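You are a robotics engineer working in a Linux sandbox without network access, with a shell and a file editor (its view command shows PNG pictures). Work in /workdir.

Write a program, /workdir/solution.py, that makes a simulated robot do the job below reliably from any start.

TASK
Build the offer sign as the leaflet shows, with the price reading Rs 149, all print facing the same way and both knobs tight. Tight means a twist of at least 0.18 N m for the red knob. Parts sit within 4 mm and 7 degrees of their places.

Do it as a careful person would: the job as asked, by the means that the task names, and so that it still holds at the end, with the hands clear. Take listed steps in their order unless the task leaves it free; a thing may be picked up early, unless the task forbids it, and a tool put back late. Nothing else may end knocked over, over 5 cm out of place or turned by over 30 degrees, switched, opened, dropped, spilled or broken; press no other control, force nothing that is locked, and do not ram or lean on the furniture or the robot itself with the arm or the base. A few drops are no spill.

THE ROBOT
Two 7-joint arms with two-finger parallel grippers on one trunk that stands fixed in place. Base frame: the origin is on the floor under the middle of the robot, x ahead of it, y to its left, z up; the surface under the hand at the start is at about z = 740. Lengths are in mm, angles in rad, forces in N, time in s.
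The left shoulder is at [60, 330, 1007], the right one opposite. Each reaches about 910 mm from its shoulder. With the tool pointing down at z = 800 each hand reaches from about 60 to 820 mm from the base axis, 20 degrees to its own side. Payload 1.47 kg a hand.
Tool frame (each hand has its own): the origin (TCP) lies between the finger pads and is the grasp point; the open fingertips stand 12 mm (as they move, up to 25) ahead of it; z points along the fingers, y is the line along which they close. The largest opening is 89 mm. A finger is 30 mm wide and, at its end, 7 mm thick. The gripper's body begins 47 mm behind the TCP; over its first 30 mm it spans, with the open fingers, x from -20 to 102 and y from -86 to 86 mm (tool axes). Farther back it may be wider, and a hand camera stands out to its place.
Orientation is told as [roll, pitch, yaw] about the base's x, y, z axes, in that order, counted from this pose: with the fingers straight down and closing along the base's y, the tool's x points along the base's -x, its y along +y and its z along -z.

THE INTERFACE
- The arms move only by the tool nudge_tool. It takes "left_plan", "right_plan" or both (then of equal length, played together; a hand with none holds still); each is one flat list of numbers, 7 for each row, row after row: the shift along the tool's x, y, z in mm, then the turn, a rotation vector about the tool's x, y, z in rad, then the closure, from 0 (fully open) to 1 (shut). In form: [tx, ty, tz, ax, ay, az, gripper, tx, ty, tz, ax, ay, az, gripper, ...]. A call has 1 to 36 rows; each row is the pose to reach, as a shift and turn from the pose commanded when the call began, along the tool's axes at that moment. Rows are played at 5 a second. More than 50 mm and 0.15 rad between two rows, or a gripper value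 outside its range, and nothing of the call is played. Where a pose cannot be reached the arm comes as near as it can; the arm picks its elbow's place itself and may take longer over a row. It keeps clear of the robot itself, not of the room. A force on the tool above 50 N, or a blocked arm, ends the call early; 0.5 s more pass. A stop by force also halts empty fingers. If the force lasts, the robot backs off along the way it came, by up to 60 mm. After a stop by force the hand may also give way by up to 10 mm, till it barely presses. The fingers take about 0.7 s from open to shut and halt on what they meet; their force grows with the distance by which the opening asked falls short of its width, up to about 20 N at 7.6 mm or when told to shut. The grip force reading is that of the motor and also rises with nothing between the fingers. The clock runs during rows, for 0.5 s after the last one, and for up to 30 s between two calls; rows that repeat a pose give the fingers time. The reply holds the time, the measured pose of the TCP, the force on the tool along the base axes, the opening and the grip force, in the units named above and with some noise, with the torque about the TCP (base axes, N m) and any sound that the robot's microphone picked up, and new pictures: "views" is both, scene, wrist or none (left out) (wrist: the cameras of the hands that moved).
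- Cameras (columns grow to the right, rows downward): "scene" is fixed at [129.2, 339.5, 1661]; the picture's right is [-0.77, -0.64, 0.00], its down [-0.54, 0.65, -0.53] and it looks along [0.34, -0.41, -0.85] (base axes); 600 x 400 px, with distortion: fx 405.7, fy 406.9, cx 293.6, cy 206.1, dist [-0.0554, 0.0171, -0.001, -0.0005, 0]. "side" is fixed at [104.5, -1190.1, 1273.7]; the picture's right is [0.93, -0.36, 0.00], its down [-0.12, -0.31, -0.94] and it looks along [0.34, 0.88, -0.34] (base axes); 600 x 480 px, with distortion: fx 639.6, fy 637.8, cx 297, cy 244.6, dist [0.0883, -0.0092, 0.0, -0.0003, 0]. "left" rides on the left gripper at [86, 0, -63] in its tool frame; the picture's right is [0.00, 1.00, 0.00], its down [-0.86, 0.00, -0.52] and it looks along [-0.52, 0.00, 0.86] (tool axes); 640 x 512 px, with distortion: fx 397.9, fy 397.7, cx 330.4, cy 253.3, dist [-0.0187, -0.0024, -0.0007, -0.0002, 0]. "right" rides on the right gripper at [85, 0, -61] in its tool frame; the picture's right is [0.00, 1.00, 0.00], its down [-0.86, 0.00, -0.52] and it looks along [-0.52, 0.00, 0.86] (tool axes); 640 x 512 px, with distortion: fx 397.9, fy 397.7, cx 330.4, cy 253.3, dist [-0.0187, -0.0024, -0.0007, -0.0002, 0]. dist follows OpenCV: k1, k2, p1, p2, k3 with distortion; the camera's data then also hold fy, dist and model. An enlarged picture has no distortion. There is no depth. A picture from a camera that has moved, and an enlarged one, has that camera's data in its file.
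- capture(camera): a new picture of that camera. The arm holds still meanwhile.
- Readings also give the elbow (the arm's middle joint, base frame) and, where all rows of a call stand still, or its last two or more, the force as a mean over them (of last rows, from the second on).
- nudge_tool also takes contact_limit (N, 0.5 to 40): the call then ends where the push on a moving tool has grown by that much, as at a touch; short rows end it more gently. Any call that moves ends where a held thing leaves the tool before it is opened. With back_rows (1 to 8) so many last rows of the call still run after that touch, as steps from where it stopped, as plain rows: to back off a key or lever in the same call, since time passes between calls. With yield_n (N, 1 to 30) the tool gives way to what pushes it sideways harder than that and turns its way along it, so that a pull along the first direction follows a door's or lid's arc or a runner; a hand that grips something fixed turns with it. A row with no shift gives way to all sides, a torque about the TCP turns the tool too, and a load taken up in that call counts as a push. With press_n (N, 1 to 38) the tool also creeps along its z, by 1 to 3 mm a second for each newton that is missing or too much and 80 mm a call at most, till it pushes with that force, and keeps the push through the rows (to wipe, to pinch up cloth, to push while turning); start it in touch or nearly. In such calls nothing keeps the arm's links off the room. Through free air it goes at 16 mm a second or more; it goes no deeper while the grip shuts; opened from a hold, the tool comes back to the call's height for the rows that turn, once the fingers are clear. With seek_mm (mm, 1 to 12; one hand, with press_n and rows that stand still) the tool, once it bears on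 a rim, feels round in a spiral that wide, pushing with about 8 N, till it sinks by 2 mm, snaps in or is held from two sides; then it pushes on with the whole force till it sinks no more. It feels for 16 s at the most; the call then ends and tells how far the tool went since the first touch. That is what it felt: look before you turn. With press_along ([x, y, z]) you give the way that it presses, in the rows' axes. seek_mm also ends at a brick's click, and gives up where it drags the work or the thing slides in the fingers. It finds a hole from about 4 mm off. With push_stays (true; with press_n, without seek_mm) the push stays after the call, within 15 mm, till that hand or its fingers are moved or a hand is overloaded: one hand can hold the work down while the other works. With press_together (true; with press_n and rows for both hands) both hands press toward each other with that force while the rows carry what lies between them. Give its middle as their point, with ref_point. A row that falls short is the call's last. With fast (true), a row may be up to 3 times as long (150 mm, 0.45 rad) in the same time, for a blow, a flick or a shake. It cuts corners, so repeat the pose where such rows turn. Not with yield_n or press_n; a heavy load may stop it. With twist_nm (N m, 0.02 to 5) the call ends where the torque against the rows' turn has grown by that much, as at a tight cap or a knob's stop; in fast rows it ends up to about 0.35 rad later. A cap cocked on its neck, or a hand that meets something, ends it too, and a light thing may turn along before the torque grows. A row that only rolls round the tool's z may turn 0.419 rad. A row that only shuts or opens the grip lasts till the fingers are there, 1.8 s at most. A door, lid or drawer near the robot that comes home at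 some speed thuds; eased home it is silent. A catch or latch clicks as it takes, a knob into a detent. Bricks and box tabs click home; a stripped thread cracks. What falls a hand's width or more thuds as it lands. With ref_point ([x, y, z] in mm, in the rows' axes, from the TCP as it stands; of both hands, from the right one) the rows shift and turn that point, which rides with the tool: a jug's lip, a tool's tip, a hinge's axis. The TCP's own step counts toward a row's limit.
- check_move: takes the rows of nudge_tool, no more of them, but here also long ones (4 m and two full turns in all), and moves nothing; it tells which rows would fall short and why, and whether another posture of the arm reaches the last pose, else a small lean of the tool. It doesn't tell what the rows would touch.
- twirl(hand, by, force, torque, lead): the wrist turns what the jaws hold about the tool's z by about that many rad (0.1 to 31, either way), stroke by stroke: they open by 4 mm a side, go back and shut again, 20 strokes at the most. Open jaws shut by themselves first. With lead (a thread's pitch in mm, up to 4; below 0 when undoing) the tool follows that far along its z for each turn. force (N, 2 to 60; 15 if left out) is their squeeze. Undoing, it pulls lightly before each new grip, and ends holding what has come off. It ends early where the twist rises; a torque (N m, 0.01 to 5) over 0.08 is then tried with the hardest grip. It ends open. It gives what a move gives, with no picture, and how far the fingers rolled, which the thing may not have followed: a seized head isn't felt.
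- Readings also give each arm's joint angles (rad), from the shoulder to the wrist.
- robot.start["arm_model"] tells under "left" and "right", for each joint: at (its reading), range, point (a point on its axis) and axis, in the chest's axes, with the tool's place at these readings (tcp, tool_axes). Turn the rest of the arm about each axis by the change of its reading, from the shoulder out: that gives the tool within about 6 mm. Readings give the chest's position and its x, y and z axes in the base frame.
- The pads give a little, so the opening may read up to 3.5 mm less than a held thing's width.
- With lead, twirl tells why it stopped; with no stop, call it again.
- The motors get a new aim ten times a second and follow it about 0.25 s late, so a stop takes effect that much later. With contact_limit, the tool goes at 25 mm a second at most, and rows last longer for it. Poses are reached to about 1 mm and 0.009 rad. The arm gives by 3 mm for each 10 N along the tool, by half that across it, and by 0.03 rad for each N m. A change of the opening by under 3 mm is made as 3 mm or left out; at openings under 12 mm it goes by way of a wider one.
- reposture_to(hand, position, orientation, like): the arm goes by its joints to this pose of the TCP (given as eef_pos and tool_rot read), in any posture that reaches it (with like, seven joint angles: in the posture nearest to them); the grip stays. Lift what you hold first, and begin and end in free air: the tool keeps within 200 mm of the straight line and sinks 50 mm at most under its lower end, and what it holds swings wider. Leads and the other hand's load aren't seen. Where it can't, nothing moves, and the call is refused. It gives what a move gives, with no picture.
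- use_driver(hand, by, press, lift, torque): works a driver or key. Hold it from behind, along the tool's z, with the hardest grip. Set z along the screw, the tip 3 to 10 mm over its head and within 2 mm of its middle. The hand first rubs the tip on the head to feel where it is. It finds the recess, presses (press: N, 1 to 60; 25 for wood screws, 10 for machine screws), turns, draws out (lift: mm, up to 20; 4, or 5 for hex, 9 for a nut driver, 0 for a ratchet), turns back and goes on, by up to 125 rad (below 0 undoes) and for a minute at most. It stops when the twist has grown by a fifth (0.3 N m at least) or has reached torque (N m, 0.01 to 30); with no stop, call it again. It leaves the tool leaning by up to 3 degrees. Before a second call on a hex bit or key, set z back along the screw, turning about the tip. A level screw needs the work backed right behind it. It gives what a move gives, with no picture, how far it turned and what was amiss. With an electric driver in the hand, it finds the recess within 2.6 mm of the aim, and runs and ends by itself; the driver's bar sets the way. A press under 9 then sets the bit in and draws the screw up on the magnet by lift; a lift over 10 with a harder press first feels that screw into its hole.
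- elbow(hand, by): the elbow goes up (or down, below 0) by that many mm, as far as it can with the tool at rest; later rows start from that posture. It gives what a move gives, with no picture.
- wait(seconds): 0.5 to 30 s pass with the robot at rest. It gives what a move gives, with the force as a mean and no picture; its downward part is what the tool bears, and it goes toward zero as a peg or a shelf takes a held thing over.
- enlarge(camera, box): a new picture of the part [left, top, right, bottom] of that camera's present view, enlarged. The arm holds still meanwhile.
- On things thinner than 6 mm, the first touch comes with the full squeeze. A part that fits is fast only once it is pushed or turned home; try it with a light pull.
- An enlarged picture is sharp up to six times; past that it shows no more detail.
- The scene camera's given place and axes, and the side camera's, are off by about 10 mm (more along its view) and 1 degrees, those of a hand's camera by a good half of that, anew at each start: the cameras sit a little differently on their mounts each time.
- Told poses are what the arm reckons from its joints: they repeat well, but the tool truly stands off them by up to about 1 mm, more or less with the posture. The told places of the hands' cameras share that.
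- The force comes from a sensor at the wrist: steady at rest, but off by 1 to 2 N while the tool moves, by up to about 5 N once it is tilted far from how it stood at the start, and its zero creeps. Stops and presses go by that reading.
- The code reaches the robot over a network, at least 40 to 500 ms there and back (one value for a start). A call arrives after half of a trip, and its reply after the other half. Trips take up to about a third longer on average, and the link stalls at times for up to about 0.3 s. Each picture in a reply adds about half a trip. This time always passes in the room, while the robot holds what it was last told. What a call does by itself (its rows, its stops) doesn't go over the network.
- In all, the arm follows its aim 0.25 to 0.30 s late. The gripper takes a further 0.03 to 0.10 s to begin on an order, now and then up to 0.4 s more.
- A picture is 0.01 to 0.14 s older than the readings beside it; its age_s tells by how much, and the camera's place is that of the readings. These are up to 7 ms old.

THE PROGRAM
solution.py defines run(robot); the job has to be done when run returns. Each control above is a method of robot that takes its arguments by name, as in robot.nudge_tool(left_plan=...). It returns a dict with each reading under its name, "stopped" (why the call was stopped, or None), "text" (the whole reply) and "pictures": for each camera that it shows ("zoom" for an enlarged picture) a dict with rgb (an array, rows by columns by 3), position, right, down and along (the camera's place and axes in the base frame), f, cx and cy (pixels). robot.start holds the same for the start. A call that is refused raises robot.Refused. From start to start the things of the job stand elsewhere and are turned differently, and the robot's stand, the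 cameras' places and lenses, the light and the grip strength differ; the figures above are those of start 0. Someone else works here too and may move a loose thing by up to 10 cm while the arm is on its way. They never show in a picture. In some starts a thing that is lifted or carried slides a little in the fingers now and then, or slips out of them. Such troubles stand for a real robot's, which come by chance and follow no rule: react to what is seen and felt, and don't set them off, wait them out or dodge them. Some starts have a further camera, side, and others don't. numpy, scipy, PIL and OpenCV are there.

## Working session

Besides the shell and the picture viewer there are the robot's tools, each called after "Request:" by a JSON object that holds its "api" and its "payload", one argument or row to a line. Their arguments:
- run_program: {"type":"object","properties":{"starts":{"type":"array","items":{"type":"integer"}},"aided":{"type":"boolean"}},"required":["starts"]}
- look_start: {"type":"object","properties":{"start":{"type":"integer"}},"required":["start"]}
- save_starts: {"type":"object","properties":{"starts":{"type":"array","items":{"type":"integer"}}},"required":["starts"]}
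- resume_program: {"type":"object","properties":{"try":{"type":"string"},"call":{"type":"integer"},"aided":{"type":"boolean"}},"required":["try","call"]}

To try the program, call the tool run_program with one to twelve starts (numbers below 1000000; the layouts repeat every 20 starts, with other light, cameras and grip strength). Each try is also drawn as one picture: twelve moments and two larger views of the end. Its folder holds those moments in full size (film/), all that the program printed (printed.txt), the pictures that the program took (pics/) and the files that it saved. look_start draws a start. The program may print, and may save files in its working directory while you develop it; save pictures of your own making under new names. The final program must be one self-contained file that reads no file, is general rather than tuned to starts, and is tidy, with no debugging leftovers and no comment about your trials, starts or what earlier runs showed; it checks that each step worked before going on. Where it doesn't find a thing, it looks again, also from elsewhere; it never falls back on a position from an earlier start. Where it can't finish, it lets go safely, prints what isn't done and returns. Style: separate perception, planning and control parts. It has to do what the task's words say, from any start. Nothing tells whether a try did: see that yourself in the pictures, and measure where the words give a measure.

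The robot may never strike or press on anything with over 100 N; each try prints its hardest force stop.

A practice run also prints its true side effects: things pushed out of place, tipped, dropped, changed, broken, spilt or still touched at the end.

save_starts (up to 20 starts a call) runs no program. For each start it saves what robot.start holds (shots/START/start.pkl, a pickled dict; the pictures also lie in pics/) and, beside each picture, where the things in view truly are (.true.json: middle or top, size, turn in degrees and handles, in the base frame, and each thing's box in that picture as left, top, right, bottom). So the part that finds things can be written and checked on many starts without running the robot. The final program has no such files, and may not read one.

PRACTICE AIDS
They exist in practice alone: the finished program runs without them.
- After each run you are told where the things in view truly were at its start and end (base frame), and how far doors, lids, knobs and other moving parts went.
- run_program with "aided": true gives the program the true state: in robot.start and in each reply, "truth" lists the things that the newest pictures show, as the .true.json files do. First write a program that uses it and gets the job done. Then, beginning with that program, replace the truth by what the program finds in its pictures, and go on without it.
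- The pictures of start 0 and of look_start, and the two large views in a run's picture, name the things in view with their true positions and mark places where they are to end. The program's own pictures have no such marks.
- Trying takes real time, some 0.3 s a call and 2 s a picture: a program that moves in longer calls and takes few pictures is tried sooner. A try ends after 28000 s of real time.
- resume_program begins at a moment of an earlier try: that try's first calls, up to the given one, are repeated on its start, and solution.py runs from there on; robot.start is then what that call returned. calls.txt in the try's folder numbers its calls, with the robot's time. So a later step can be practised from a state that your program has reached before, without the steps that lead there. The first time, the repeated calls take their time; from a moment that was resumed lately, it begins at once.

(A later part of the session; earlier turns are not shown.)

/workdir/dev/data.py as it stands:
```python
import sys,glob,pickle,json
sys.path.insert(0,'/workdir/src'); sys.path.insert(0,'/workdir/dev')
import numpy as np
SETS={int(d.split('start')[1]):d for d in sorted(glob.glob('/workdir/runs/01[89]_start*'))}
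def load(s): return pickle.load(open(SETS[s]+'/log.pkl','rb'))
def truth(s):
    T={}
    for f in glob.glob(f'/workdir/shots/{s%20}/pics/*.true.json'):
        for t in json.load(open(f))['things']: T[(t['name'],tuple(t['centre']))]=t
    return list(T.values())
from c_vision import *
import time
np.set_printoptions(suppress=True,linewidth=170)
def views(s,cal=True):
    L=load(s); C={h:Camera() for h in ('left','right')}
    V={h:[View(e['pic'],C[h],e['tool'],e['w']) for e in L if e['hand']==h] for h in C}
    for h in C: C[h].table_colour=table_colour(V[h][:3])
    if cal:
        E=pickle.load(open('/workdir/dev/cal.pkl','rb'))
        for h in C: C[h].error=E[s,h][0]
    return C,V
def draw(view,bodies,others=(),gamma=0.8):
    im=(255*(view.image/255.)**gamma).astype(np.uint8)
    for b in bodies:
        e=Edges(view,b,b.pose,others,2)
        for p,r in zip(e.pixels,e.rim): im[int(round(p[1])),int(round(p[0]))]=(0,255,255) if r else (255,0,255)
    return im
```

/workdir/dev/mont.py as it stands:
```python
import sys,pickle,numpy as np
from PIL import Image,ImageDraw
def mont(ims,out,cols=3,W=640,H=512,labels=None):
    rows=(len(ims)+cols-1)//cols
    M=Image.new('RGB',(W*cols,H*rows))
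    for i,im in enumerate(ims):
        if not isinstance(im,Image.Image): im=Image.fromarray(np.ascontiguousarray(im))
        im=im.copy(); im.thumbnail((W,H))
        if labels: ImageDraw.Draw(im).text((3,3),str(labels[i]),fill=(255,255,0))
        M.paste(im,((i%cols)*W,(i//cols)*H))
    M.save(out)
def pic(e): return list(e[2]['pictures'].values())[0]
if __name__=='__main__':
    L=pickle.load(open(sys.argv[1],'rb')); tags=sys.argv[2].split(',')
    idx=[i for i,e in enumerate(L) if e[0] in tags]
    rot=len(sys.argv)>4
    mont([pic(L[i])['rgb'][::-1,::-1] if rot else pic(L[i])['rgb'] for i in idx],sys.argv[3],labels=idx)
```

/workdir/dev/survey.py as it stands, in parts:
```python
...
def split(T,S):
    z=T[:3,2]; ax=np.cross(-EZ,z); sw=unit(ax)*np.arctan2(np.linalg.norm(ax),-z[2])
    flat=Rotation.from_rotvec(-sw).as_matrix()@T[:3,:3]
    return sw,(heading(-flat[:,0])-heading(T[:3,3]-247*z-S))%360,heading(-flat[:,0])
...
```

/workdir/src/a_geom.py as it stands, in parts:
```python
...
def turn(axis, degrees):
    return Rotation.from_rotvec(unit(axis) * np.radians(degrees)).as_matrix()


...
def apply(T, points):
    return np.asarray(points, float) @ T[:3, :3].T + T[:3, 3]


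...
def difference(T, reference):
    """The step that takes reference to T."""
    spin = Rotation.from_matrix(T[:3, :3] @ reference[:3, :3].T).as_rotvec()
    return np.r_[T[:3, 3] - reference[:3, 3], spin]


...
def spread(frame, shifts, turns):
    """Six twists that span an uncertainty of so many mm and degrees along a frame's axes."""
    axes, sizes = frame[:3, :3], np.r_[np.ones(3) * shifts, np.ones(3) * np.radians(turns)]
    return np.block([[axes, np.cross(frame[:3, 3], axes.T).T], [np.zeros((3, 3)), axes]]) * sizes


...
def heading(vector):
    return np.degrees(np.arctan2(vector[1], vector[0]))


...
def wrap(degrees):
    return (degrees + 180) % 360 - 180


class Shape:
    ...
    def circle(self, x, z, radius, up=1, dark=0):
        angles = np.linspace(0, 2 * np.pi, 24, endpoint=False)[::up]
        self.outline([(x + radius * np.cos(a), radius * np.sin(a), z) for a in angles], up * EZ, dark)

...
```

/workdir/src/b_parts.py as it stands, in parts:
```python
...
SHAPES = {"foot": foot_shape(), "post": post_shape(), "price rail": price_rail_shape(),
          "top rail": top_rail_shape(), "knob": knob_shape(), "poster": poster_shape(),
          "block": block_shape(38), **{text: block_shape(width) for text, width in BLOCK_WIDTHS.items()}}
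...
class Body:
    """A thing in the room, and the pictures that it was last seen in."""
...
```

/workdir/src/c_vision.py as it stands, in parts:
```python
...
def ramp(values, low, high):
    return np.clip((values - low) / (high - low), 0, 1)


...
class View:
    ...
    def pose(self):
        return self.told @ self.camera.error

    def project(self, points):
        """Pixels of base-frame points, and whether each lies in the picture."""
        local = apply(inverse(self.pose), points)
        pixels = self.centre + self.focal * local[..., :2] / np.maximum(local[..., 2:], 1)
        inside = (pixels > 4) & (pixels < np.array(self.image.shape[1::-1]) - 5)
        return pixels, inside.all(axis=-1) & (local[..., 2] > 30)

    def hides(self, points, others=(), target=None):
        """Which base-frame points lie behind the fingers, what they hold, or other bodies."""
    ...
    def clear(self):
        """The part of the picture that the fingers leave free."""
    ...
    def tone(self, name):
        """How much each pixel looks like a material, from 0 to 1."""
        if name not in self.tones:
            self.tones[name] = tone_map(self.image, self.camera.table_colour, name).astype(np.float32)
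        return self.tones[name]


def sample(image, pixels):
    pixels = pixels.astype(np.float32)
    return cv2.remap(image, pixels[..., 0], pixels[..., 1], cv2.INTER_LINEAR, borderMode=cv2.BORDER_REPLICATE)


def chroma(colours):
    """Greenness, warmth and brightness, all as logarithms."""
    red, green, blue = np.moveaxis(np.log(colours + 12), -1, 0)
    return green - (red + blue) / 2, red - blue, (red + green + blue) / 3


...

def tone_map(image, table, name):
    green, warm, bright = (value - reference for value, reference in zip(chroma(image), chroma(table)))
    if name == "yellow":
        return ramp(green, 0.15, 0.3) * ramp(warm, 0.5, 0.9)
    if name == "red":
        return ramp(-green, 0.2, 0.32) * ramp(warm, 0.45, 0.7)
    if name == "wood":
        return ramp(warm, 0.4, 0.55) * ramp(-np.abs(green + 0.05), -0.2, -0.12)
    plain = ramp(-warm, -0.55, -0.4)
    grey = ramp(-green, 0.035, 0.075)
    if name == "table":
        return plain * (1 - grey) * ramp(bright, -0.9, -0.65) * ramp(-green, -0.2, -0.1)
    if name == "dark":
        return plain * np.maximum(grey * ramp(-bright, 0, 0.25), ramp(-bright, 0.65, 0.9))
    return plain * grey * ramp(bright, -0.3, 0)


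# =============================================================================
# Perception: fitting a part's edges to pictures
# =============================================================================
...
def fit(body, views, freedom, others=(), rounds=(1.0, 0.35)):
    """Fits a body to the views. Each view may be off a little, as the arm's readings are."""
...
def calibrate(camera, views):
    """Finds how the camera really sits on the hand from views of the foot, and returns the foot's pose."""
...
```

View /tmp/m.png

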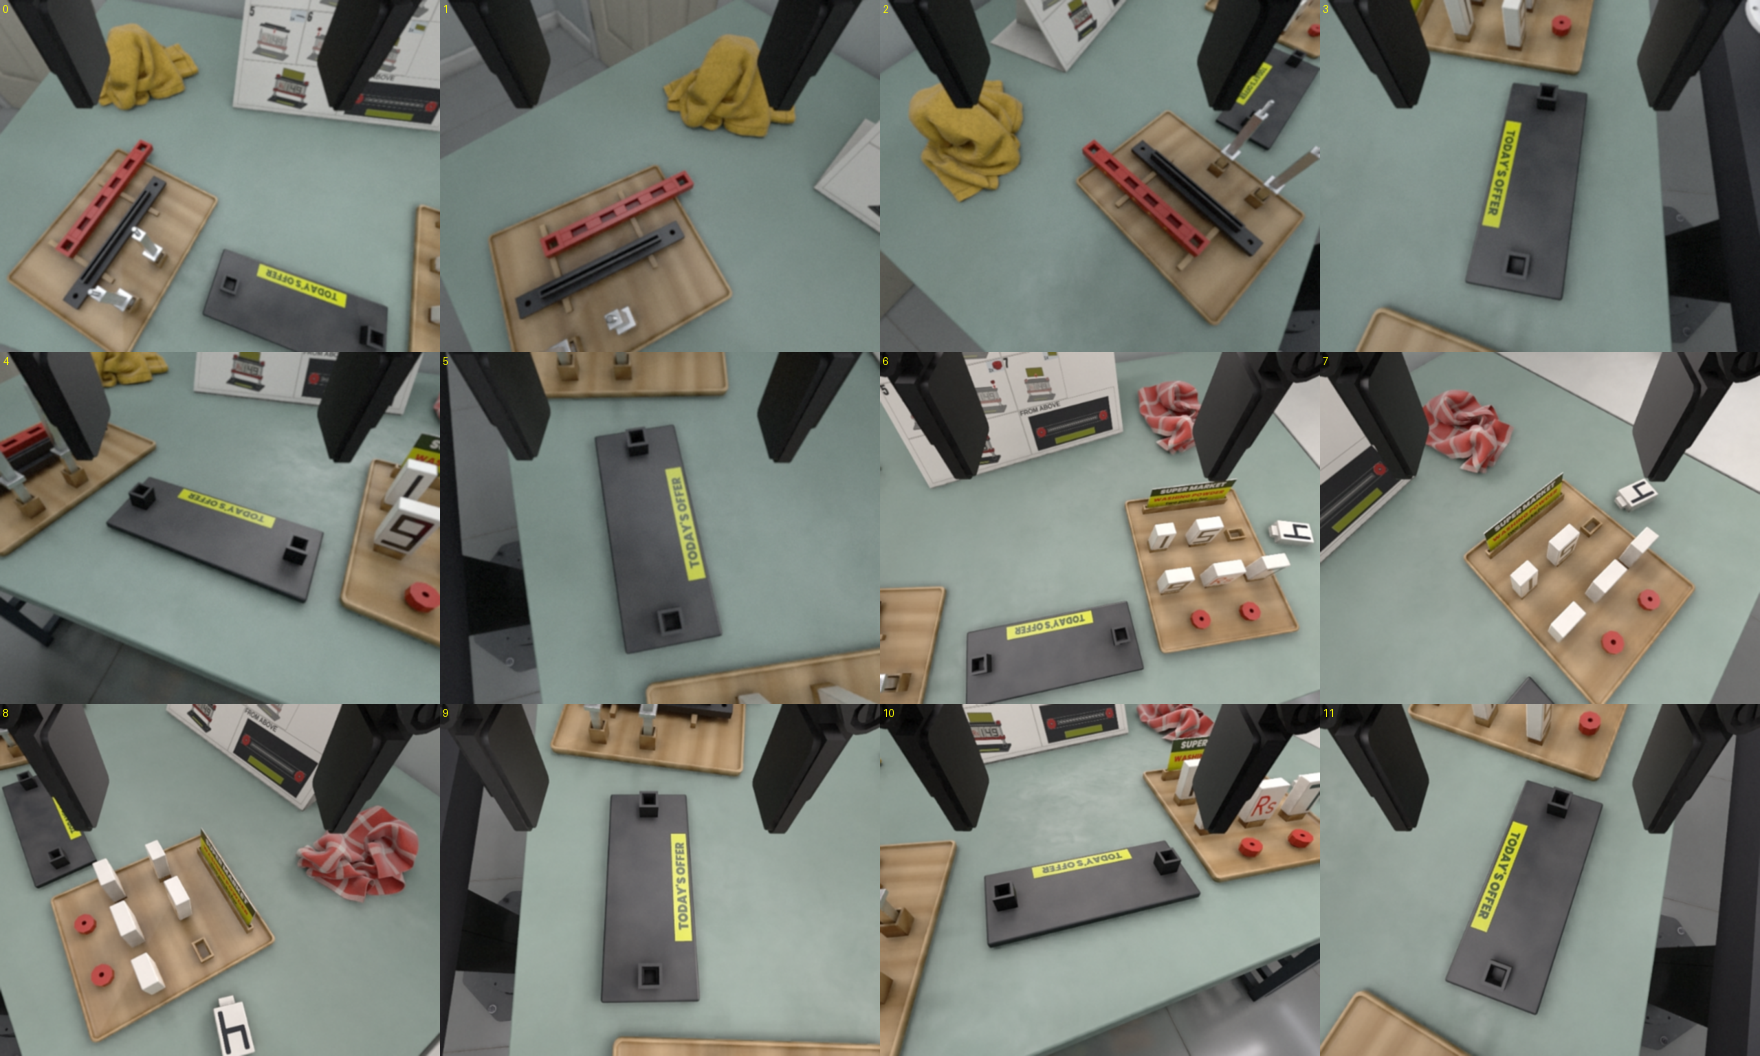

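```bash
cd /workdir/dev; cat > t_col.py <<'E'
from data import *
import c_vision, copy
fs=copy.copy(SHAPES['foot']); fs.tone=None
out={}
E={}
for s in SETS:
    C,V=views(s,False); t=[x for x in truth(s) if x['name']=='sign foot'][0]
    T=pose((*t['centre'][:2],740),turn(EZ,t['yaw']))
    def ff(view):
        b=Body('foot',T,fs)
        r=fit(b,[view],spread(pose(b.middle),(8,8,12),(1,1,2)))
        return r if r.support>0.6 and sum(r.counts)>80 else None
    c_vision.find_foot=ff
    for h in C:
        F=calibrate(C[h],V[h]); E[s,h]=(C[h].error,F)
        e=difference(C[h].error,np.eye(4))
        print(s,h[0],np.round(C[h].table_colour),np.round(e[:3],1),np.round(e[3:]*1000),'foot',np.round(F[:3,3]-[*t['centre'][:2],740],1),round(wrap(heading(F[:3,0])-t['yaw']),1),*C[h].report)
pickle.dump(E,open('/workdir/dev/cal.pkl','wb'))
E
OMP_NUM_THREADS=1 python t_col.py
```

```text
21 l [113. 130. 127.] [-1.9  3.3  9.3] [ 5.  6. -3.] foot [-0.4  0.7  0.3] 0.2 4 [0.9 1.8 3.4 1.9]
21 r [ 95. 108. 107.] [ 2.7 -1.7 -4.2] [-9.  8. -8.] foot [ 0.4  0.8 -0.1] 0.0 5 [1.8 2.7 0.7 0.9 1.5]
22 l [104. 127. 129.] [-0.7  3.6 -3.6] [  5.   0. -10.] foot [ 0.3 -1.1 -0.2] 0.0 6 [1.4 1.3 0.9 1.5 1.2 1. ]
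22 r [101. 122. 123.] [0.  3.1 2. ] [-3. -2. -1.] foot [-1.6  0.1 -0.1] 0.0 5 [1.3 1.5 1.1 1.3 1.2]
25 l [ 99. 117. 111.] [ 0.1 -4.1 -3.7] [ -2.   3. -13.] foot [0.5 1.4 0.4] 0.1 4 [0.9 1.1 2.5 1.2]
25 r [124. 138. 129.] [ 0.6  3.5 -5.9] [  3. -10.  -6.] foot [ 0.2 -0.2  0.4] -0.1 5 [0.6 1.6 0.8 2.9 0.8]
26 l [102. 110. 101.] [-4.  4. 12.] [-5. -0. -3.] foot [0.2 1.2 1. ] -0.3 5 [2.3 2.2 1.4 2.5 1.8]
26 r [164. 167. 152.] [-0.7 -3.9  3. ] [ 3.  5. -0.] foot [ 1.3 -1.6  0. ] -0.4 5 [2.2 1.9 1.8 1.7 0.8]
27 l [106. 124. 120.] [-1.8  1.2 -4.6] [-1.  2. -1.] foot [2.3 0.7 0.7] 0.2 5 [1.9 1.2 1.8 2.3 1.1]
27 r [129. 132. 120.] [-5.  -2.5 -8.1] [10.  4. -6.] foot [-0.1 -0.2 -0.1] 0.1 6 [1.8 2.  0.6 1.3 0.7 0.7]
28 l [123. 145. 142.] [ 0.4 -1.2 -8.5] [ 5. -6. -4.] foot [ 1.8 -1.4  0.4] -0.5 6 [1.8 1.6 0.6 1.7 2.8 1. ]
28 r [111. 128. 129.] [ 0.3 -3.  -0.7] [-4. -3. -2.] foot [ 0.7 -1.5  0.2] -0.5 4 [1.1 0.6 0.6 0.7]
30 l [125. 142. 136.] [5.  1.3 0.1] [ 5. -7.  1.] foot [-0.7  1.2  0.2] 0.0 5 [2.3 0.7 1.8 1.  1.5]
30 r [123. 143. 139.] [0.2 5.9 7.3] [-9.  3. -6.] foot [ 0.4 -0.   0.3] -0.1 6 [1.6 1.5 2.  1.6 3.5 1. ]
31 l [111. 130. 124.] [ 0.7 -0.2 11. ] [-0.  5. -7.] foot [-1.2 -2.1  1. ] -0.5 6 [1.2 1.4 1.5 1.9 3.8 0.8]
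31 r [132. 148. 142.] [-4.1 -4.4  5.5] [-4.  7. -1.] foot [-0.2 -0.6 -0. ] -0.7 4 [1.4 1.4 1.3 1.1]
32 l [113. 139. 137.] [-1.4  0.5 -2.8] [-4. 10.  1.] foot [1.2 1.3 0.8] 0.0 4 [1.7 1.5 3.5 1.3]
32 r [123. 152. 154.] [-0.9 -3.8  1.4] [-5.  0.  5.] foot [ 0.4 -0.2  0.2] -0.1 6 [1.3 1.2 0.6 1.6 0.5 0.6]
33 l [109. 121. 115.] [ 0.4  3.  -0.3] [ -5. -10.   1.] foot [1.2 0.6 0.8] -0.0 4 [1.2 0.8 3.3 1.9]
33 r [161. 179. 169.] [-2.9  2.9 -6.8] [  4. -11.  -6.] foot [ 0.9 -0.3  0.4] -0.2 5 [1.1 1.5 1.  1.7 0.8]
34 l [78. 95. 94.] [1.6 4.2 2.5] [  1.  -0. -17.] foot [-0.3 -1.6  0.5] 0.3 6 [1.2 2.5 2.5 1.5 1.9 1.5]
34 r [148. 154. 135.] [-2.9  0.1 -4.4] [ -8.   7. -12.] foot [ 0.6 -0.8  0.4] 0.2 5 [1.2 1.4 0.7 1.4 1.8]
35 l [114. 125. 122.] [-2.  -1.8 -7. ] [-7. -2. -4.] foot [-0.8  1.8  0.2] -0.1 6 [1.6 2.1 0.6 1.9 1.  1. ]
35 r [121. 146. 152.] [-5.2  2.   7.7] [-14.  -8.   4.] foot [0.8 1.1 0.3] -0.5 4 [1.5 1.1 2.  0.9]
37 l [107. 120. 112.] [-0.1  2.4  2.6] [-1.  0. -2.] foot [-2.3  0.7  0.7] -0.3 6 [2.1 1.  1.5 1.  2.2 2.1]
37 r [134. 150. 142.] [ 2.3 -1.4 -0.2] [-14.   1.  -1.] foot [-0.6  1.5 -0. ] -0.5 4 [1.7 1.4 0.7 1. ]
39 l [ 90. 107. 106.] [-2.3 -2.5  9.6] [-5.  0.  4.] foot [ 0.1 -1.4  0.2] -0.3 5 [0.5 1.2 1.9 0.8 0.8]
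39 r [133. 158. 159.] [ 2.2  2.4 -5.1] [-11.   3.  -5.] foot [-1.5  0.3  0.5] -0.3 5 [1.7 0.8 0.9 3.2 1.2]
```

```bash
cd /workdir/dev; cat > t_col2.py <<'E'
from data import *
import matplotlib; matplotlib.use('Agg'); import matplotlib.pyplot as plt
E=pickle.load(open('/workdir/dev/cal.pkl','rb'))
D={}
def grid(x,y,z): return np.stack(np.meshgrid(x,y,z,indexing='ij'),-1).reshape(-1,3)
rng=np.random.default_rng(0)
for s in SETS:
    C,V=views(s); TT=truth(s)
    for h in C:
        F=E[s,h][1]
        P={'label':apply(F,grid(np.arange(-62,63,3),[-44,-43.5,-28.6],[12.6])),'plate':apply(F,grid(np.arange(-70,71,8),np.arange(-15,45,8),[12])),
           'table':apply(F,np.r_[grid(np.arange(-70,71,8),[-70,-80,70,80],[0])])}
        for t in TT:
            T=pose((*t['centre'][:2],t['foot_top_z'][1]),turn(EZ,t['yaw']))
            if t['tilt']>3: continue
            if t['name']=='red knob': P.setdefault('knob',np.zeros((0,3))); P['knob']=np.r_[P['knob'],apply(T,[(8*np.cos(a),8*np.sin(a),0) for a in np.arange(0,6.2,.5)])]
            if t['name']=='red price rail': P['rrail']=apply(pose(t['centre'],turn(EZ,t['yaw'])),grid(np.arange(-80,81,5),[-9,9],[8]))
            if t['name']=='black top rail': P['trail']=apply(pose(t['centre'],turn(EZ,t['yaw'])),grid(np.arange(-100,101,5),[-8,8],[-3]))
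            if 'price block' in t['name'] and 'tray' not in t['name']:
                P.setdefault('blocktop',np.zeros((0,3))); P['blocktop']=np.r_[P['blocktop'],apply(T,grid([-8,0,8],[-4,4],[0]))]
                P.setdefault('blockside',np.zeros((0,3))); P['blockside']=np.r_[P['blockside'],apply(T,grid([0],[0],[-20,-30,-40]))]
            if t['name']=='sign frame tray': P['wood']=apply(pose((*t['centre'][:2],746),turn(EZ,t['yaw'])),grid(np.arange(-100,101,20),np.arange(-120,121,20),[0]))
        for v in V[h]:
            ref=np.array(chroma(C[h].table_colour))
            for k,p in P.items():
                px,ok=v.project(p); ok&=~v.hides(p)
                if ok.sum()<4: continue
                col=sample(v.image,px[ok][None])[0]
                c=np.array(chroma(col)).T-ref
                D.setdefault(k,[]).append((s,h,np.median(c,0),c,np.median(col,0)))
fig,ax=plt.subplots(1,3,figsize=(21,8))
cols=dict(label='y',plate='k',table='g',knob='r',rrail='m',trail='b',blocktop='c',blockside='teal',wood='orange')
for k,L in D.items():
    c=np.array([x[2] for x in L]); print(k,len(c),np.round(np.percentile(c,[2,10,50,90,98],axis=0).T,2).tolist())
    for a,(i,j) in zip(ax,((1,0),(2,0),(2,1))): a.plot(c[:,i],c[:,j],'.',color=cols[k],label=k)
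for a,n in zip(ax,('warm/green','bright/green','bright/warm')): a.set_title(n); a.grid()
ax[0].legend(); plt.tight_layout(); plt.savefig('/tmp/m.png',dpi=80)
pickle.dump(D,open('/tmp/D.pkl','wb'))
E
OMP_NUM_THREADS=1 python t_col2.py
```

```text
Traceback (most recent call last):
  File "/workdir/dev/t_col2.py", line 2, in <module>
    import matplotlib; matplotlib.use('Agg'); import matplotlib.pyplot as plt
    ^^^^^^^^^^^^^^^^^
ModuleNotFoundError: No module named 'matplotlib'
```

View /tmp/m.png

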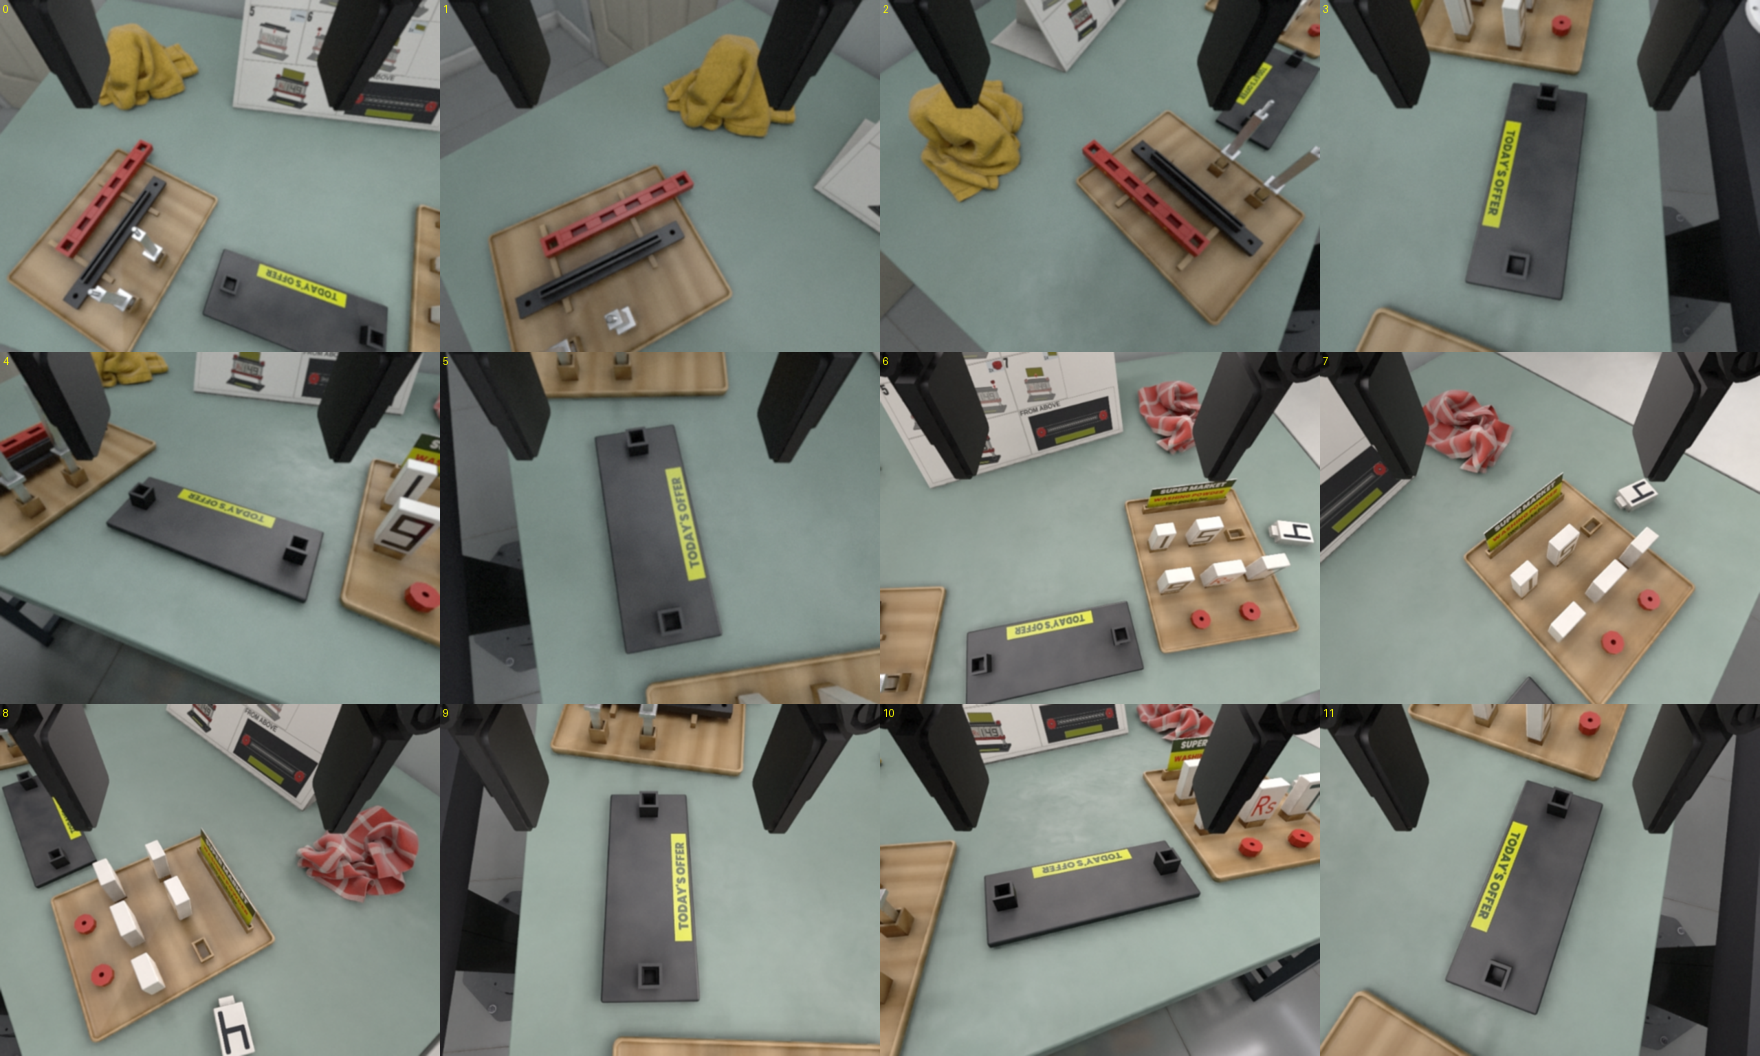

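```bash
cd /workdir/dev; cat > plot.py <<'E'
import cv2,numpy as np
def scatter(sets,xr,yr,W=600,H=600,title='',step=(0.2,0.1)):
    im=np.full((H,W,3),255,np.uint8)
    f=lambda x,y:(int((x-xr[0])/(xr[1]-xr[0])*W),int(H-(y-yr[0])/(yr[1]-yr[0])*H))
    for x in np.arange(np.ceil(xr[0]/step[0])*step[0],xr[1],step[0]): cv2.line(im,f(x,yr[0]),f(x,yr[1]),(225,)*3); cv2.putText(im,'%.2g'%round(x,3),(f(x,0)[0],H-4),0,.35,(0,0,0))
    for y in np.arange(np.ceil(yr[0]/step[1])*step[1],yr[1],step[1]): cv2.line(im,f(xr[0],y),f(xr[1],y),(225,)*3); cv2.putText(im,'%.2g'%round(y,3),(2,f(0,y)[1]),0,.35,(0,0,0))
    for i,(n,c,p) in enumerate(sets):
        for x,y in p: cv2.circle(im,f(x,y),2,c,-1)
        cv2.putText(im,n,(W-90,15+14*i),0,.45,c)
    cv2.putText(im,title,(40,15),0,.5,(0,0,0))
    return im
E
python - <<'E'
s=open('t_col2.py').read()
s=s.replace("import matplotlib; matplotlib.use('Agg'); import matplotlib.pyplot as plt\n","from plot import *\n")
s=s[:s.index('fig,ax')]+'''
cols=dict(label=(200,200,0),plate=(0,0,0),table=(0,160,0),knob=(255,0,0),rrail=(255,0,255),trail=(0,0,255),blocktop=(0,220,220),blockside=(0,120,140),wood=(255,140,0))
M={}
for k,L in D.items():
    c=M[k]=np.array([x[2] for x in L]); print(k,len(c),np.round(np.percentile(c,[2,10,50,90,98],axis=0).T,2).tolist())
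ims=[scatter([(k,cols[k],M[k][:,[i,j]]) for k in M],xr,yr,title=n) for (i,j),xr,yr,n in (((1,0),(-.4,1.6),(-.8,.7),'warm/green'),((2,0),(-1.4,1),(-.8,.7),'bright/green'),((2,1),(-1.4,1),(-.4,1.6),'bright/warm'))]
cv2.imwrite('/tmp/m.png',np.hstack(ims)[...,::-1])
pickle.dump(D,open('/tmp/D.pkl','wb'))
'''
open('t_col2.py','w').write(s)
E
OMP_NUM_THREADS=1 python t_col2.py
```

```text
label 153 [[0.14, 0.23, 0.41, 0.53, 0.6], [0.52, 0.65, 0.98, 1.23, 1.4], [-0.3, -0.12, 0.07, 0.29, 0.48]]
plate 158 [[-0.11, -0.1, -0.1, -0.09, -0.08], [-0.04, -0.01, 0.03, 0.08, 0.1], [-0.88, -0.73, -0.51, -0.27, 0.02]]
table 161 [[-0.02, -0.01, -0.01, 0.0, 0.01], [-0.08, -0.02, 0.0, 0.03, 0.08], [-0.23, -0.06, 0.07, 0.23, 0.37]]
rrail 37 [[-0.6, -0.53, -0.49, -0.44, -0.4], [0.74, 0.81, 1.0, 1.13, 1.24], [-0.62, -0.53, -0.39, -0.17, -0.07]]
blockside 98 [[-0.09, -0.08, -0.08, -0.06, -0.05], [0.06, 0.11, 0.18, 0.28, 0.42], [-0.71, -0.32, 0.04, 0.44, 0.55]]
trail 61 [[-0.11, -0.11, -0.1, -0.09, -0.08], [-0.03, -0.0, 0.03, 0.07, 0.09], [-1.52, -1.27, -0.99, -0.67, -0.58]]
wood 127 [[-0.07, -0.06, -0.04, -0.02, -0.01], [0.45, 0.48, 0.55, 0.6, 0.63], [-0.59, -0.42, -0.2, -0.05, 0.01]]
blocktop 91 [[-0.09, -0.09, -0.08, -0.06, -0.05], [-0.05, -0.0, 0.1, 0.15, 0.18], [0.36, 0.42, 0.52, 0.74, 0.83]]
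knob 84 [[-0.61, -0.58, -0.54, -0.48, -0.41], [0.77, 0.89, 1.08, 1.26, 1.36], [-0.69, -0.55, -0.4, -0.2, 0.03]]
```

View /tmp/m.png

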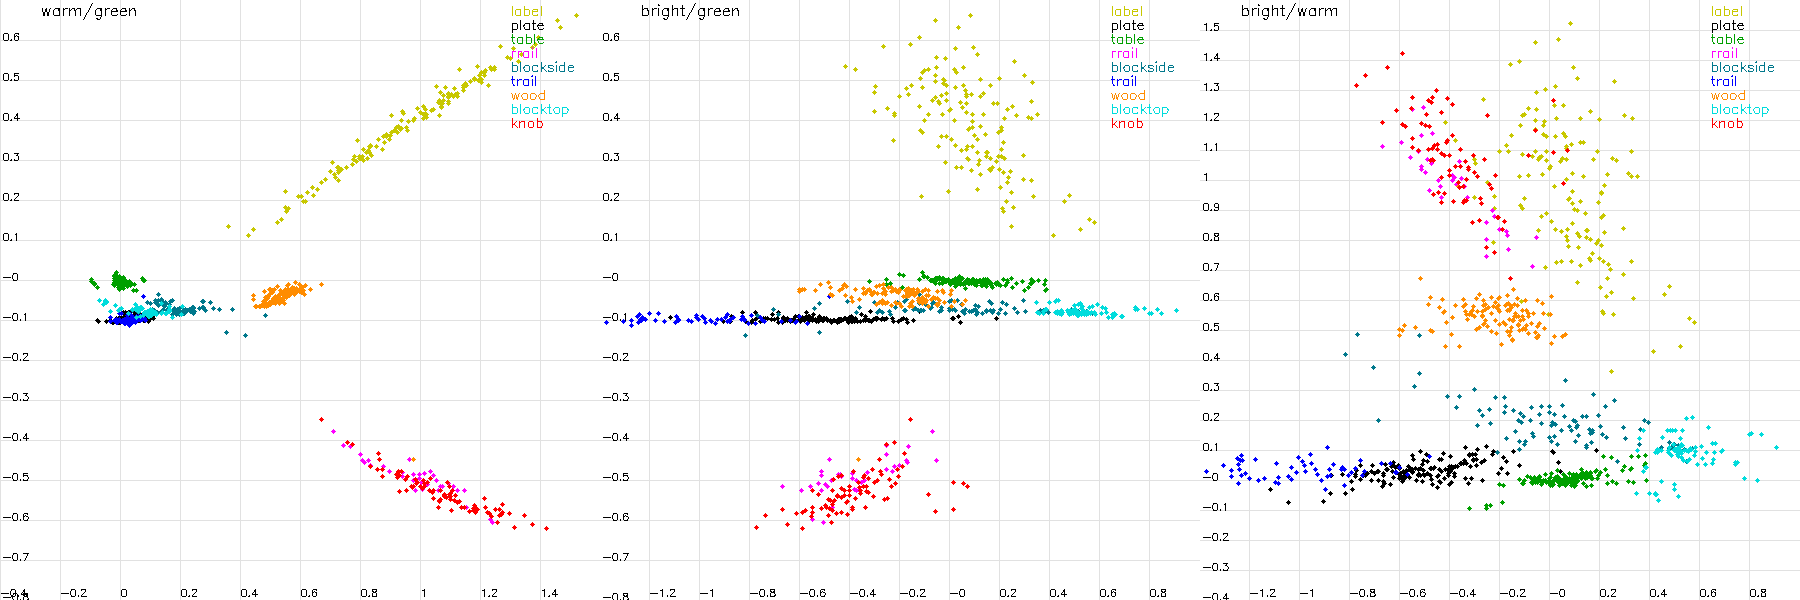

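```bash
cd /workdir/dev; python - <<'E'
s=open('../src/c_vision.py').read()
a=s.index('def tone_map'); b=s.index('# ====',a)
s=s[:a]+'''def tone_map(image, table, name):
    green, warm, bright = (value - reference for value, reference in zip(chroma(image), chroma(table)))
    if name == "yellow":
        return ramp(green, 0.05, 0.12) * ramp(warm, 0.15, 0.35) * ramp(3 * green - warm, -0.3, -0.15)
    if name == "red":
        return ramp(-green, 0.2, 0.32) * ramp(warm, 0.35, 0.55)
    if name == "wood":
        return ramp(warm, 0.28, 0.4) * ramp(-np.abs(green + 0.04), -0.16, -0.1)
    if name == "table":
        return ramp(-np.abs(green), -0.07, -0.03) * ramp(-np.abs(warm), -0.32, -0.2) * ramp(bright, -1.1, -0.9)
    grey = ramp(-green, 0.03, 0.065) * ramp(green, -0.25, -0.17) * ramp(-warm, -0.42, -0.3)
    if name == "dark":
        return grey * ramp(-bright, -0.3, -0.1)
    if name == "black":
        return ramp(-bright, 0.3, 0.55) * ramp(-warm, -0.32, -0.2) * np.maximum(grey, ramp(-bright, 0.8, 1.0))
    return grey * ramp(bright, -0.5, -0.1)


'''+s[b:]
open('../src/c_vision.py','w').write(s)
E
cat > m5.py <<'E'
from data import *
from mont import mont
ims=[]
for a in sys.argv[1:]:
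    s,h,i=a.split(','); C,V=views(int(s)); v=V[{'l':'left','r':'right'}[h]][int(i)]
    im=np.zeros(v.image.shape,np.float32)
    for n,c in dict(yellow=(255,255,0),red=(255,0,0),wood=(200,120,0),table=(0,140,0),dark=(0,0,160),black=(120,0,90),white=(160,160,95)).items(): im+=v.tone(n)[...,None]*np.array(c,np.float32)
    ims+=[(255*(v.image/255.)**0.8).astype(np.uint8)[::-1,::-1],np.clip(im*(0.5+0.5*v.clear()[...,None]),0,255).astype(np.uint8)[::-1,::-1]]
mont(ims,'/tmp/m.png',cols=4,W=440,H=352)
E
OMP_NUM_THREADS=1 python m5.py 33,r,0 33,r,3 26,r,1 34,l,0 35,l,2 27,r,2
```

```text
(no output)
```

View /tmp/m.png

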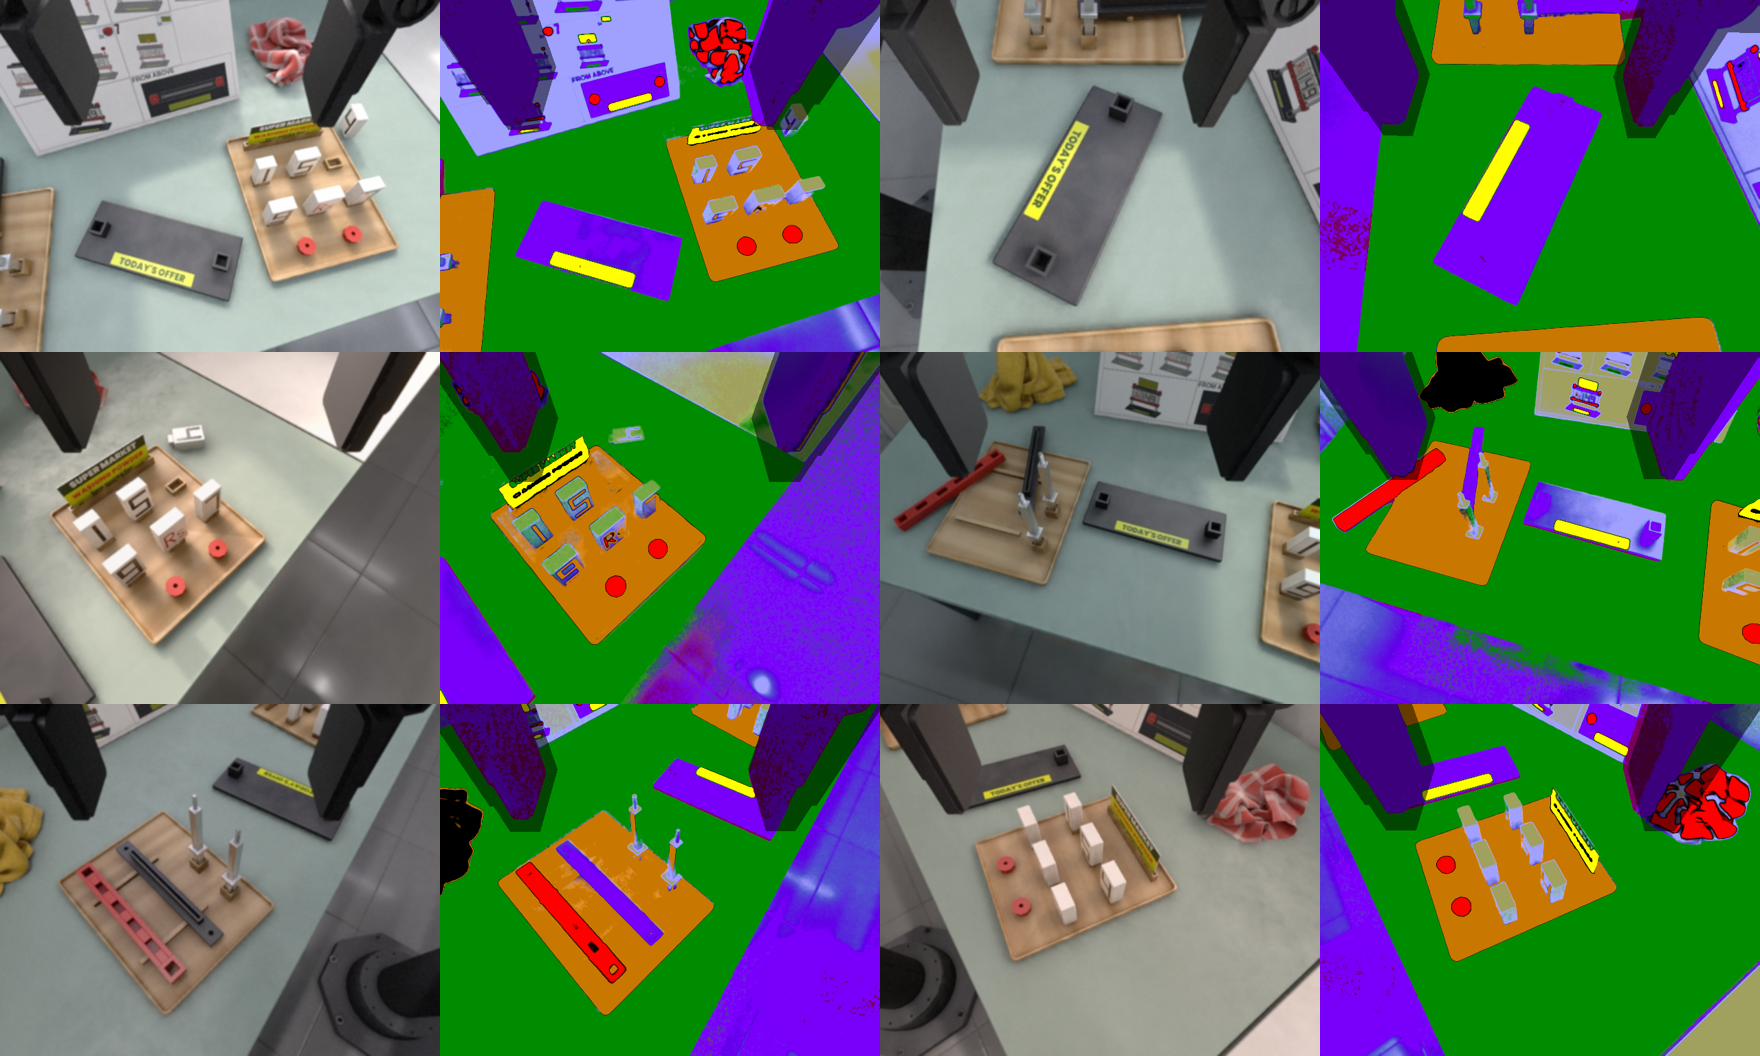

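```bash
cd /workdir/dev; cat > tab.py <<'E'
from data import *
for s in range(20):
    T={}
    for t in truth(s): T.setdefault(t['name'],[]).append(t)
    f=T['sign foot'][0]; F=pose((*f['centre'][:2],740),turn(EZ,f['yaw']))
    S=apply(F,[(-100,0,0),(100,0,0)])[:,:2]
    d=[[int(np.linalg.norm(p-(60,y))) for p in S] for y in (330,-330)]
    g=lambda n:('%s %d,%d,%d y%d t%d'%(n[:5],*T[n][0]['centre'],T[n][0]['yaw'],T[n][0]['tilt']) if n in T else n[:5]+' ?')
    print(s,'foot',[int(v) for v in f['centre'][:2]],int(f['yaw']),'L',d[0],'R',d[1],'|',g('red price rail'),'|',g('black top rail'),'|',g('four price block'),'|',g('offer poster'),'| ftray',[int(v) for v in T['sign frame tray'][0]['centre'][:2]],int(T['sign frame tray'][0]['yaw']),'btray',[int(v) for v in T['price block tray'][0]['centre'][:2]])
E
python tab.py
```

```text
0 foot [439, -47] -147 L [564, 522] R [572, 373] | red p 536,315,761 y-170 t2 | black 436,252,768 y2 t0 | four  502,-386,781 y-89 t0 | offer 573,-313,781 y-89 t2 | ftray [435, 257] -88 btray [466, -314]
1 foot [686, -22] -130 L [743, 706] R [790, 607] | red p 659,341,763 y13 t0 | black 637,263,768 y-1 t0 | four  702,-375,781 y-91 t0 | offer 775,-304,781 y-91 t2 | ftray [637, 268] -91 btray [668, -303]
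2 foot [587, 49] -87 L [552, 654] R [708, 600] | red p 462,291,759 y-94 t3 | black 689,245,764 y-88 t6 | four  596,-313,779 y177 t0 | offer 651,-217,781 y-93 t2 | ftray [574, 369] -93 btray [542, -211]
3 foot [552, -61] -13 L [539, 720] R [490, 638] | red p 528,356,763 y-20 t0 | black 482,273,768 y164 t0 | four  550,-337,781 y-90 t0 | offer 622,-265,781 y-90 t2 | ftray [506, 295] -110 btray [515, -265]
4 foot [610, -8] 174 L [737, 557] R [720, 559] | red p 543,396,763 y176 t0 | black 553,469,753 y-5 t0 | four  596,-286,781 y-86 t0 | offer 664,-209,781 y-86 t2 | ftray [579, 338] -91 btray [557, -216]
5 foot [416, -34] 86 L [580, 448] R [400, 537] | red p 508,295,763 y168 t0 | black 447,249,768 y-13 t0 | four  495,-484,750 y158 t90 | offer 599,-323,781 y-96 t2 | ftray [448, 254] -103 btray [491, -311]
6 foot [674, -15] 175 L [796, 614] R [776, 607] | red p 660,383,762 y-171 t1 | black 523,189,758 y104 t34 | four  746,-425,750 y141 t90 | offer 761,-267,781 y-96 t2 | ftray [678, 292] -92 btray [654, -257]
7 foot [593, -29] -13 L [550, 736] R [542, 689] | red p 550,414,754 y176 t37 | black 553,288,768 y-4 t0 | four  598,-346,781 y-100 t0 | offer 682,-288,781 y-100 t2 | ftray [553, 293] -94 btray [576, -269]
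8 foot [533, 43] -17 L [457, 650] R [551, 664] | red p 451,425,763 y-155 t2 | black 515,340,768 y0 t0 | four  612,-335,773 y-18 t0 | offer 624,-202,781 y-87 t2 | ftray [515, 345] -90 btray [517, -207]
9 foot [486, -98] 155 L [698, 511] R [550, 433] | red p 518,257,763 y7 t0 | black 517,198,768 y11 t0 | four  539,-443,781 y-94 t0 | offer 617,-377,781 y-94 t2 | ftray [516, 203] -79 btray [510, -369]
10 foot [509, -53] 33 L [569, 626] R [427, 627] | red p 443,344,761 y-3 t9 | black 427,258,768 y179 t0 | four  552,-473,750 y-163 t90 | offer 590,-311,781 y-91 t2 | ftray [457, 237] -90 btray [483, -309]
11 foot [532, 83] -16 L [435, 630] R [579, 686] | red p 583,475,763 y-178 t10 | black 512,395,768 y-16 t0 | four  557,-234,781 y-97 t0 | offer 638,-172,781 y-97 t2 | ftray [513, 400] -106 btray [531, -159]Traceback (most recent call last):
  File "/workdir/dev/tab.py", line 9, in <module>
    print(s,'foot',[int(v) for v in f['centre'][:2]],int(f['yaw']),'L',d[0],'R',d[1],'|',g('red price rail'),'|',g('black top rail'),'|',g('four price block'),'|',g('offer poster'),'| ftray',[int(v) for v in T['sign frame tray'][0]['centre'][:2]],int(T['sign frame tray'][0]['yaw']),'btray',[int(v) for v in T['price block tray'][0]['centre'][:2]])
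                                                                                                                                                                                                                                                                                                                    ~^^^^^^^^^^^^^^^^^^^^
KeyError: 'price block tray'
```

```bash
cd /workdir/dev; sed -i "s/,'btray',\[int(v) for v in T\['price block tray'\]\[0\]\['centre'\]\[:2\]\])/)/" tab.py; python tab.py | tail -8; cat lib1.py; ls ../runs; sed -n 1,12p ../runs/017_start1/calls.txt | cut -c1-200
```

```text
12 foot [576, -115] 166 L [771, 593] R [642, 482] | red p 513,283,762 y-14 t11 | black 654,100,764 y-98 t3 | four  604,-473,781 y-103 t0 | offer 690,-419,781 y-103 t2 | ftray [572, 189] -89
13 foot [494, -35] -120 L [558, 592] R [616, 436] | red p 568,304,763 y2 t0 | black 616,223,767 y-177 t2 | four  628,-437,773 y172 t0 | offer 636,-303,781 y-91 t2 | ftray [521, 247] -95
14 foot [654, 37] -92 L [627, 709] R [758, 648] | red p 609,418,758 y149 t8 | black 700,291,767 y-165 t2 | four  640,-347,781 y-95 t0 | offer 719,-282,781 y-95 t2 | ftray [615, 295] -90
15 foot [589, 67] 3 L [506, 679] R [581, 746] | red p 648,425,763 y-11 t0 | black 635,356,768 y-11 t0 | four  696,-314,766 y-99 t60 | offer 741,-248,781 y-99 t3 | ftray [635, 361] -101
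16 foot [618, -9] -31 L [552, 752] R [601, 697] | red p 678,375,763 y166 t0 | black 638,289,768 y-5 t0 | four  666,-413,750 y-3 t90 | offer 721,-265,781 y-93 t2 | ftray [638, 294] -95
17 foot [559, 75] 171 L [656, 466] R [713, 580] | red p 613,406,763 y-23 t0 | black 579,352,768 y162 t0 | four  653,-367,750 y25 t90 | offer 657,-205,781 y-92 t2 | ftray [587, 346] -113
18 foot [616, -44] -47 L [573, 767] R [605, 659] | red p 538,308,763 y174 t0 | black 611,239,768 y7 t0 | four  682,-385,779 y121 t0 | offer 717,-302,781 y-91 t2 | ftray [610, 244] -83
19 foot [611, 22] 8 L [554, 713] R [564, 745] | red p 552,409,763 y-3 t0 | black 548,339,768 y-3 t0 | four  605,-313,780 y159 t4 | offer 652,-230,781 y-93 t2 | ftray [548, 344] -93
import sys; sys.path.insert(0,'/workdir/src')
from lib0 import *
from a_geom import pose,inverse,apply,turn,EX,EY,EZ,raised,shifted,difference
def tip(w): return np.sqrt(55**2-(w/2-9)**2)-29.7
class Bot2(Bot):
    def __init__(s,robot):
        super().__init__(robot); s.cmd={h:s.T(h) for h in ('left','right')}
        for h in s.g: s.g[h]=0. if s.last[h+'_gripper_width']>85 else (1. if s.last[h+'_gripper_force']>5 else 1-s.last[h+'_gripper_width']/88.7)
    def T(s,h): return pose(*s.pose(h))
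    def go(s,h,*Ts,w=None,step=45,astep=0.14,hold=0,show=False,quiet=False,**k):
        if w is not None: s.g[h]=float(np.clip(1-w/88.7,0,1))
        rows=[]; A=s.cmd[h]; Ci=inverse(A)
        if not Ts: Ts=[A]
        for B in Ts:
            d=difference(B,A); n=int(max(1,np.ceil(np.linalg.norm(d[:3])/step),np.ceil(np.linalg.norm(d[3:])/astep)))
            for i in range(1,n+1):
                P=Ci@pose(A[:3,3]+d[:3]*i/n,Rot.from_rotvec(d[3:]*i/n).as_matrix()@A[:3,:3])
                rows.append(list(P[:3,3])+list(Rot.from_matrix(P[:3,:3]).as_rotvec())+[s.g[h]])
            A=B
        rows+=[rows[-1]]*hold
        t=time.time(); r=s.up(s.r.nudge_tool(**{h+'_plan':[float(v) for x in rows for v in x]},**k),show)
        s.cmd[h]=s.T(h) if r['stopped'] or 'press_n' in k else A
        s.rep(h,A,r,t); return r
    def rep(s,h,A,r,t):
        e=difference(s.T(h),A)
        std=('clock','left_','right_','chest','stopped','text','pictures','truth','left joints','right joints')
        ex=[l for l in r['text'].split('\n') if not l.startswith(std) or l.startswith('stopped')]
        print(f"{h[0]} {np.round(A[:3,3],1)} e {np.round(e[:3],1)} {np.round(e[3:],3)} F {r[h+'_wrist_force']} M {r[h+'_wrist_torque']} w {r[h+'_gripper_width']} {r[h+'_gripper_force']} q7 {r[h+'_joint angles'][6]} t {r['clock']}/{time.time()-t:.1f}", ex or '')
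def D(p,yaw,pitch=0): return pose(p,down(yaw,pitch))
def settle(b,h,T,tol=0.35,n=5):
    for i in range(n):
        e=difference(b.T(h),T)
        if np.linalg.norm(e[:3])<tol and np.linalg.norm(e[3:])<0.004: break
        k=1 if i==0 else 0.6
        b.go(h,pose(b.cmd[h][:3,3]-k*e[:3],Rot.from_rotvec(-k*e[3:]).as_matrix()@b.cmd[h][:3,:3]))
    b.cmd[h]=T.copy()
def LK(*a): return pose(*look(*a))
002_start0
003_start0
004_start0
005_start0
006_start0
007_start0
008_start0
009_start0
010_start0
011_start0
012_start0
013_start0
014_start0
015_start0
016_start0
017_start1
018_start21
018_start22
019_start25
019_start26
019_start27
019_start28
019_start30
019_start31
019_start32
019_start33
019_start34
019_start35
019_start37
019_start39
1 1.6 s nudge_tool
2 2.0 s capture
3 5.5 s nudge_tool
4 5.9 s capture
5 6.6 s capture
6 8.6 s nudge_tool
7 11.6 s nudge_tool
8 13.6 s nudge_tool
9 16.1 s nudge_tool
10 16.6 s capture
11 20.2 s nudge_tool
12 20.6 s capture
```

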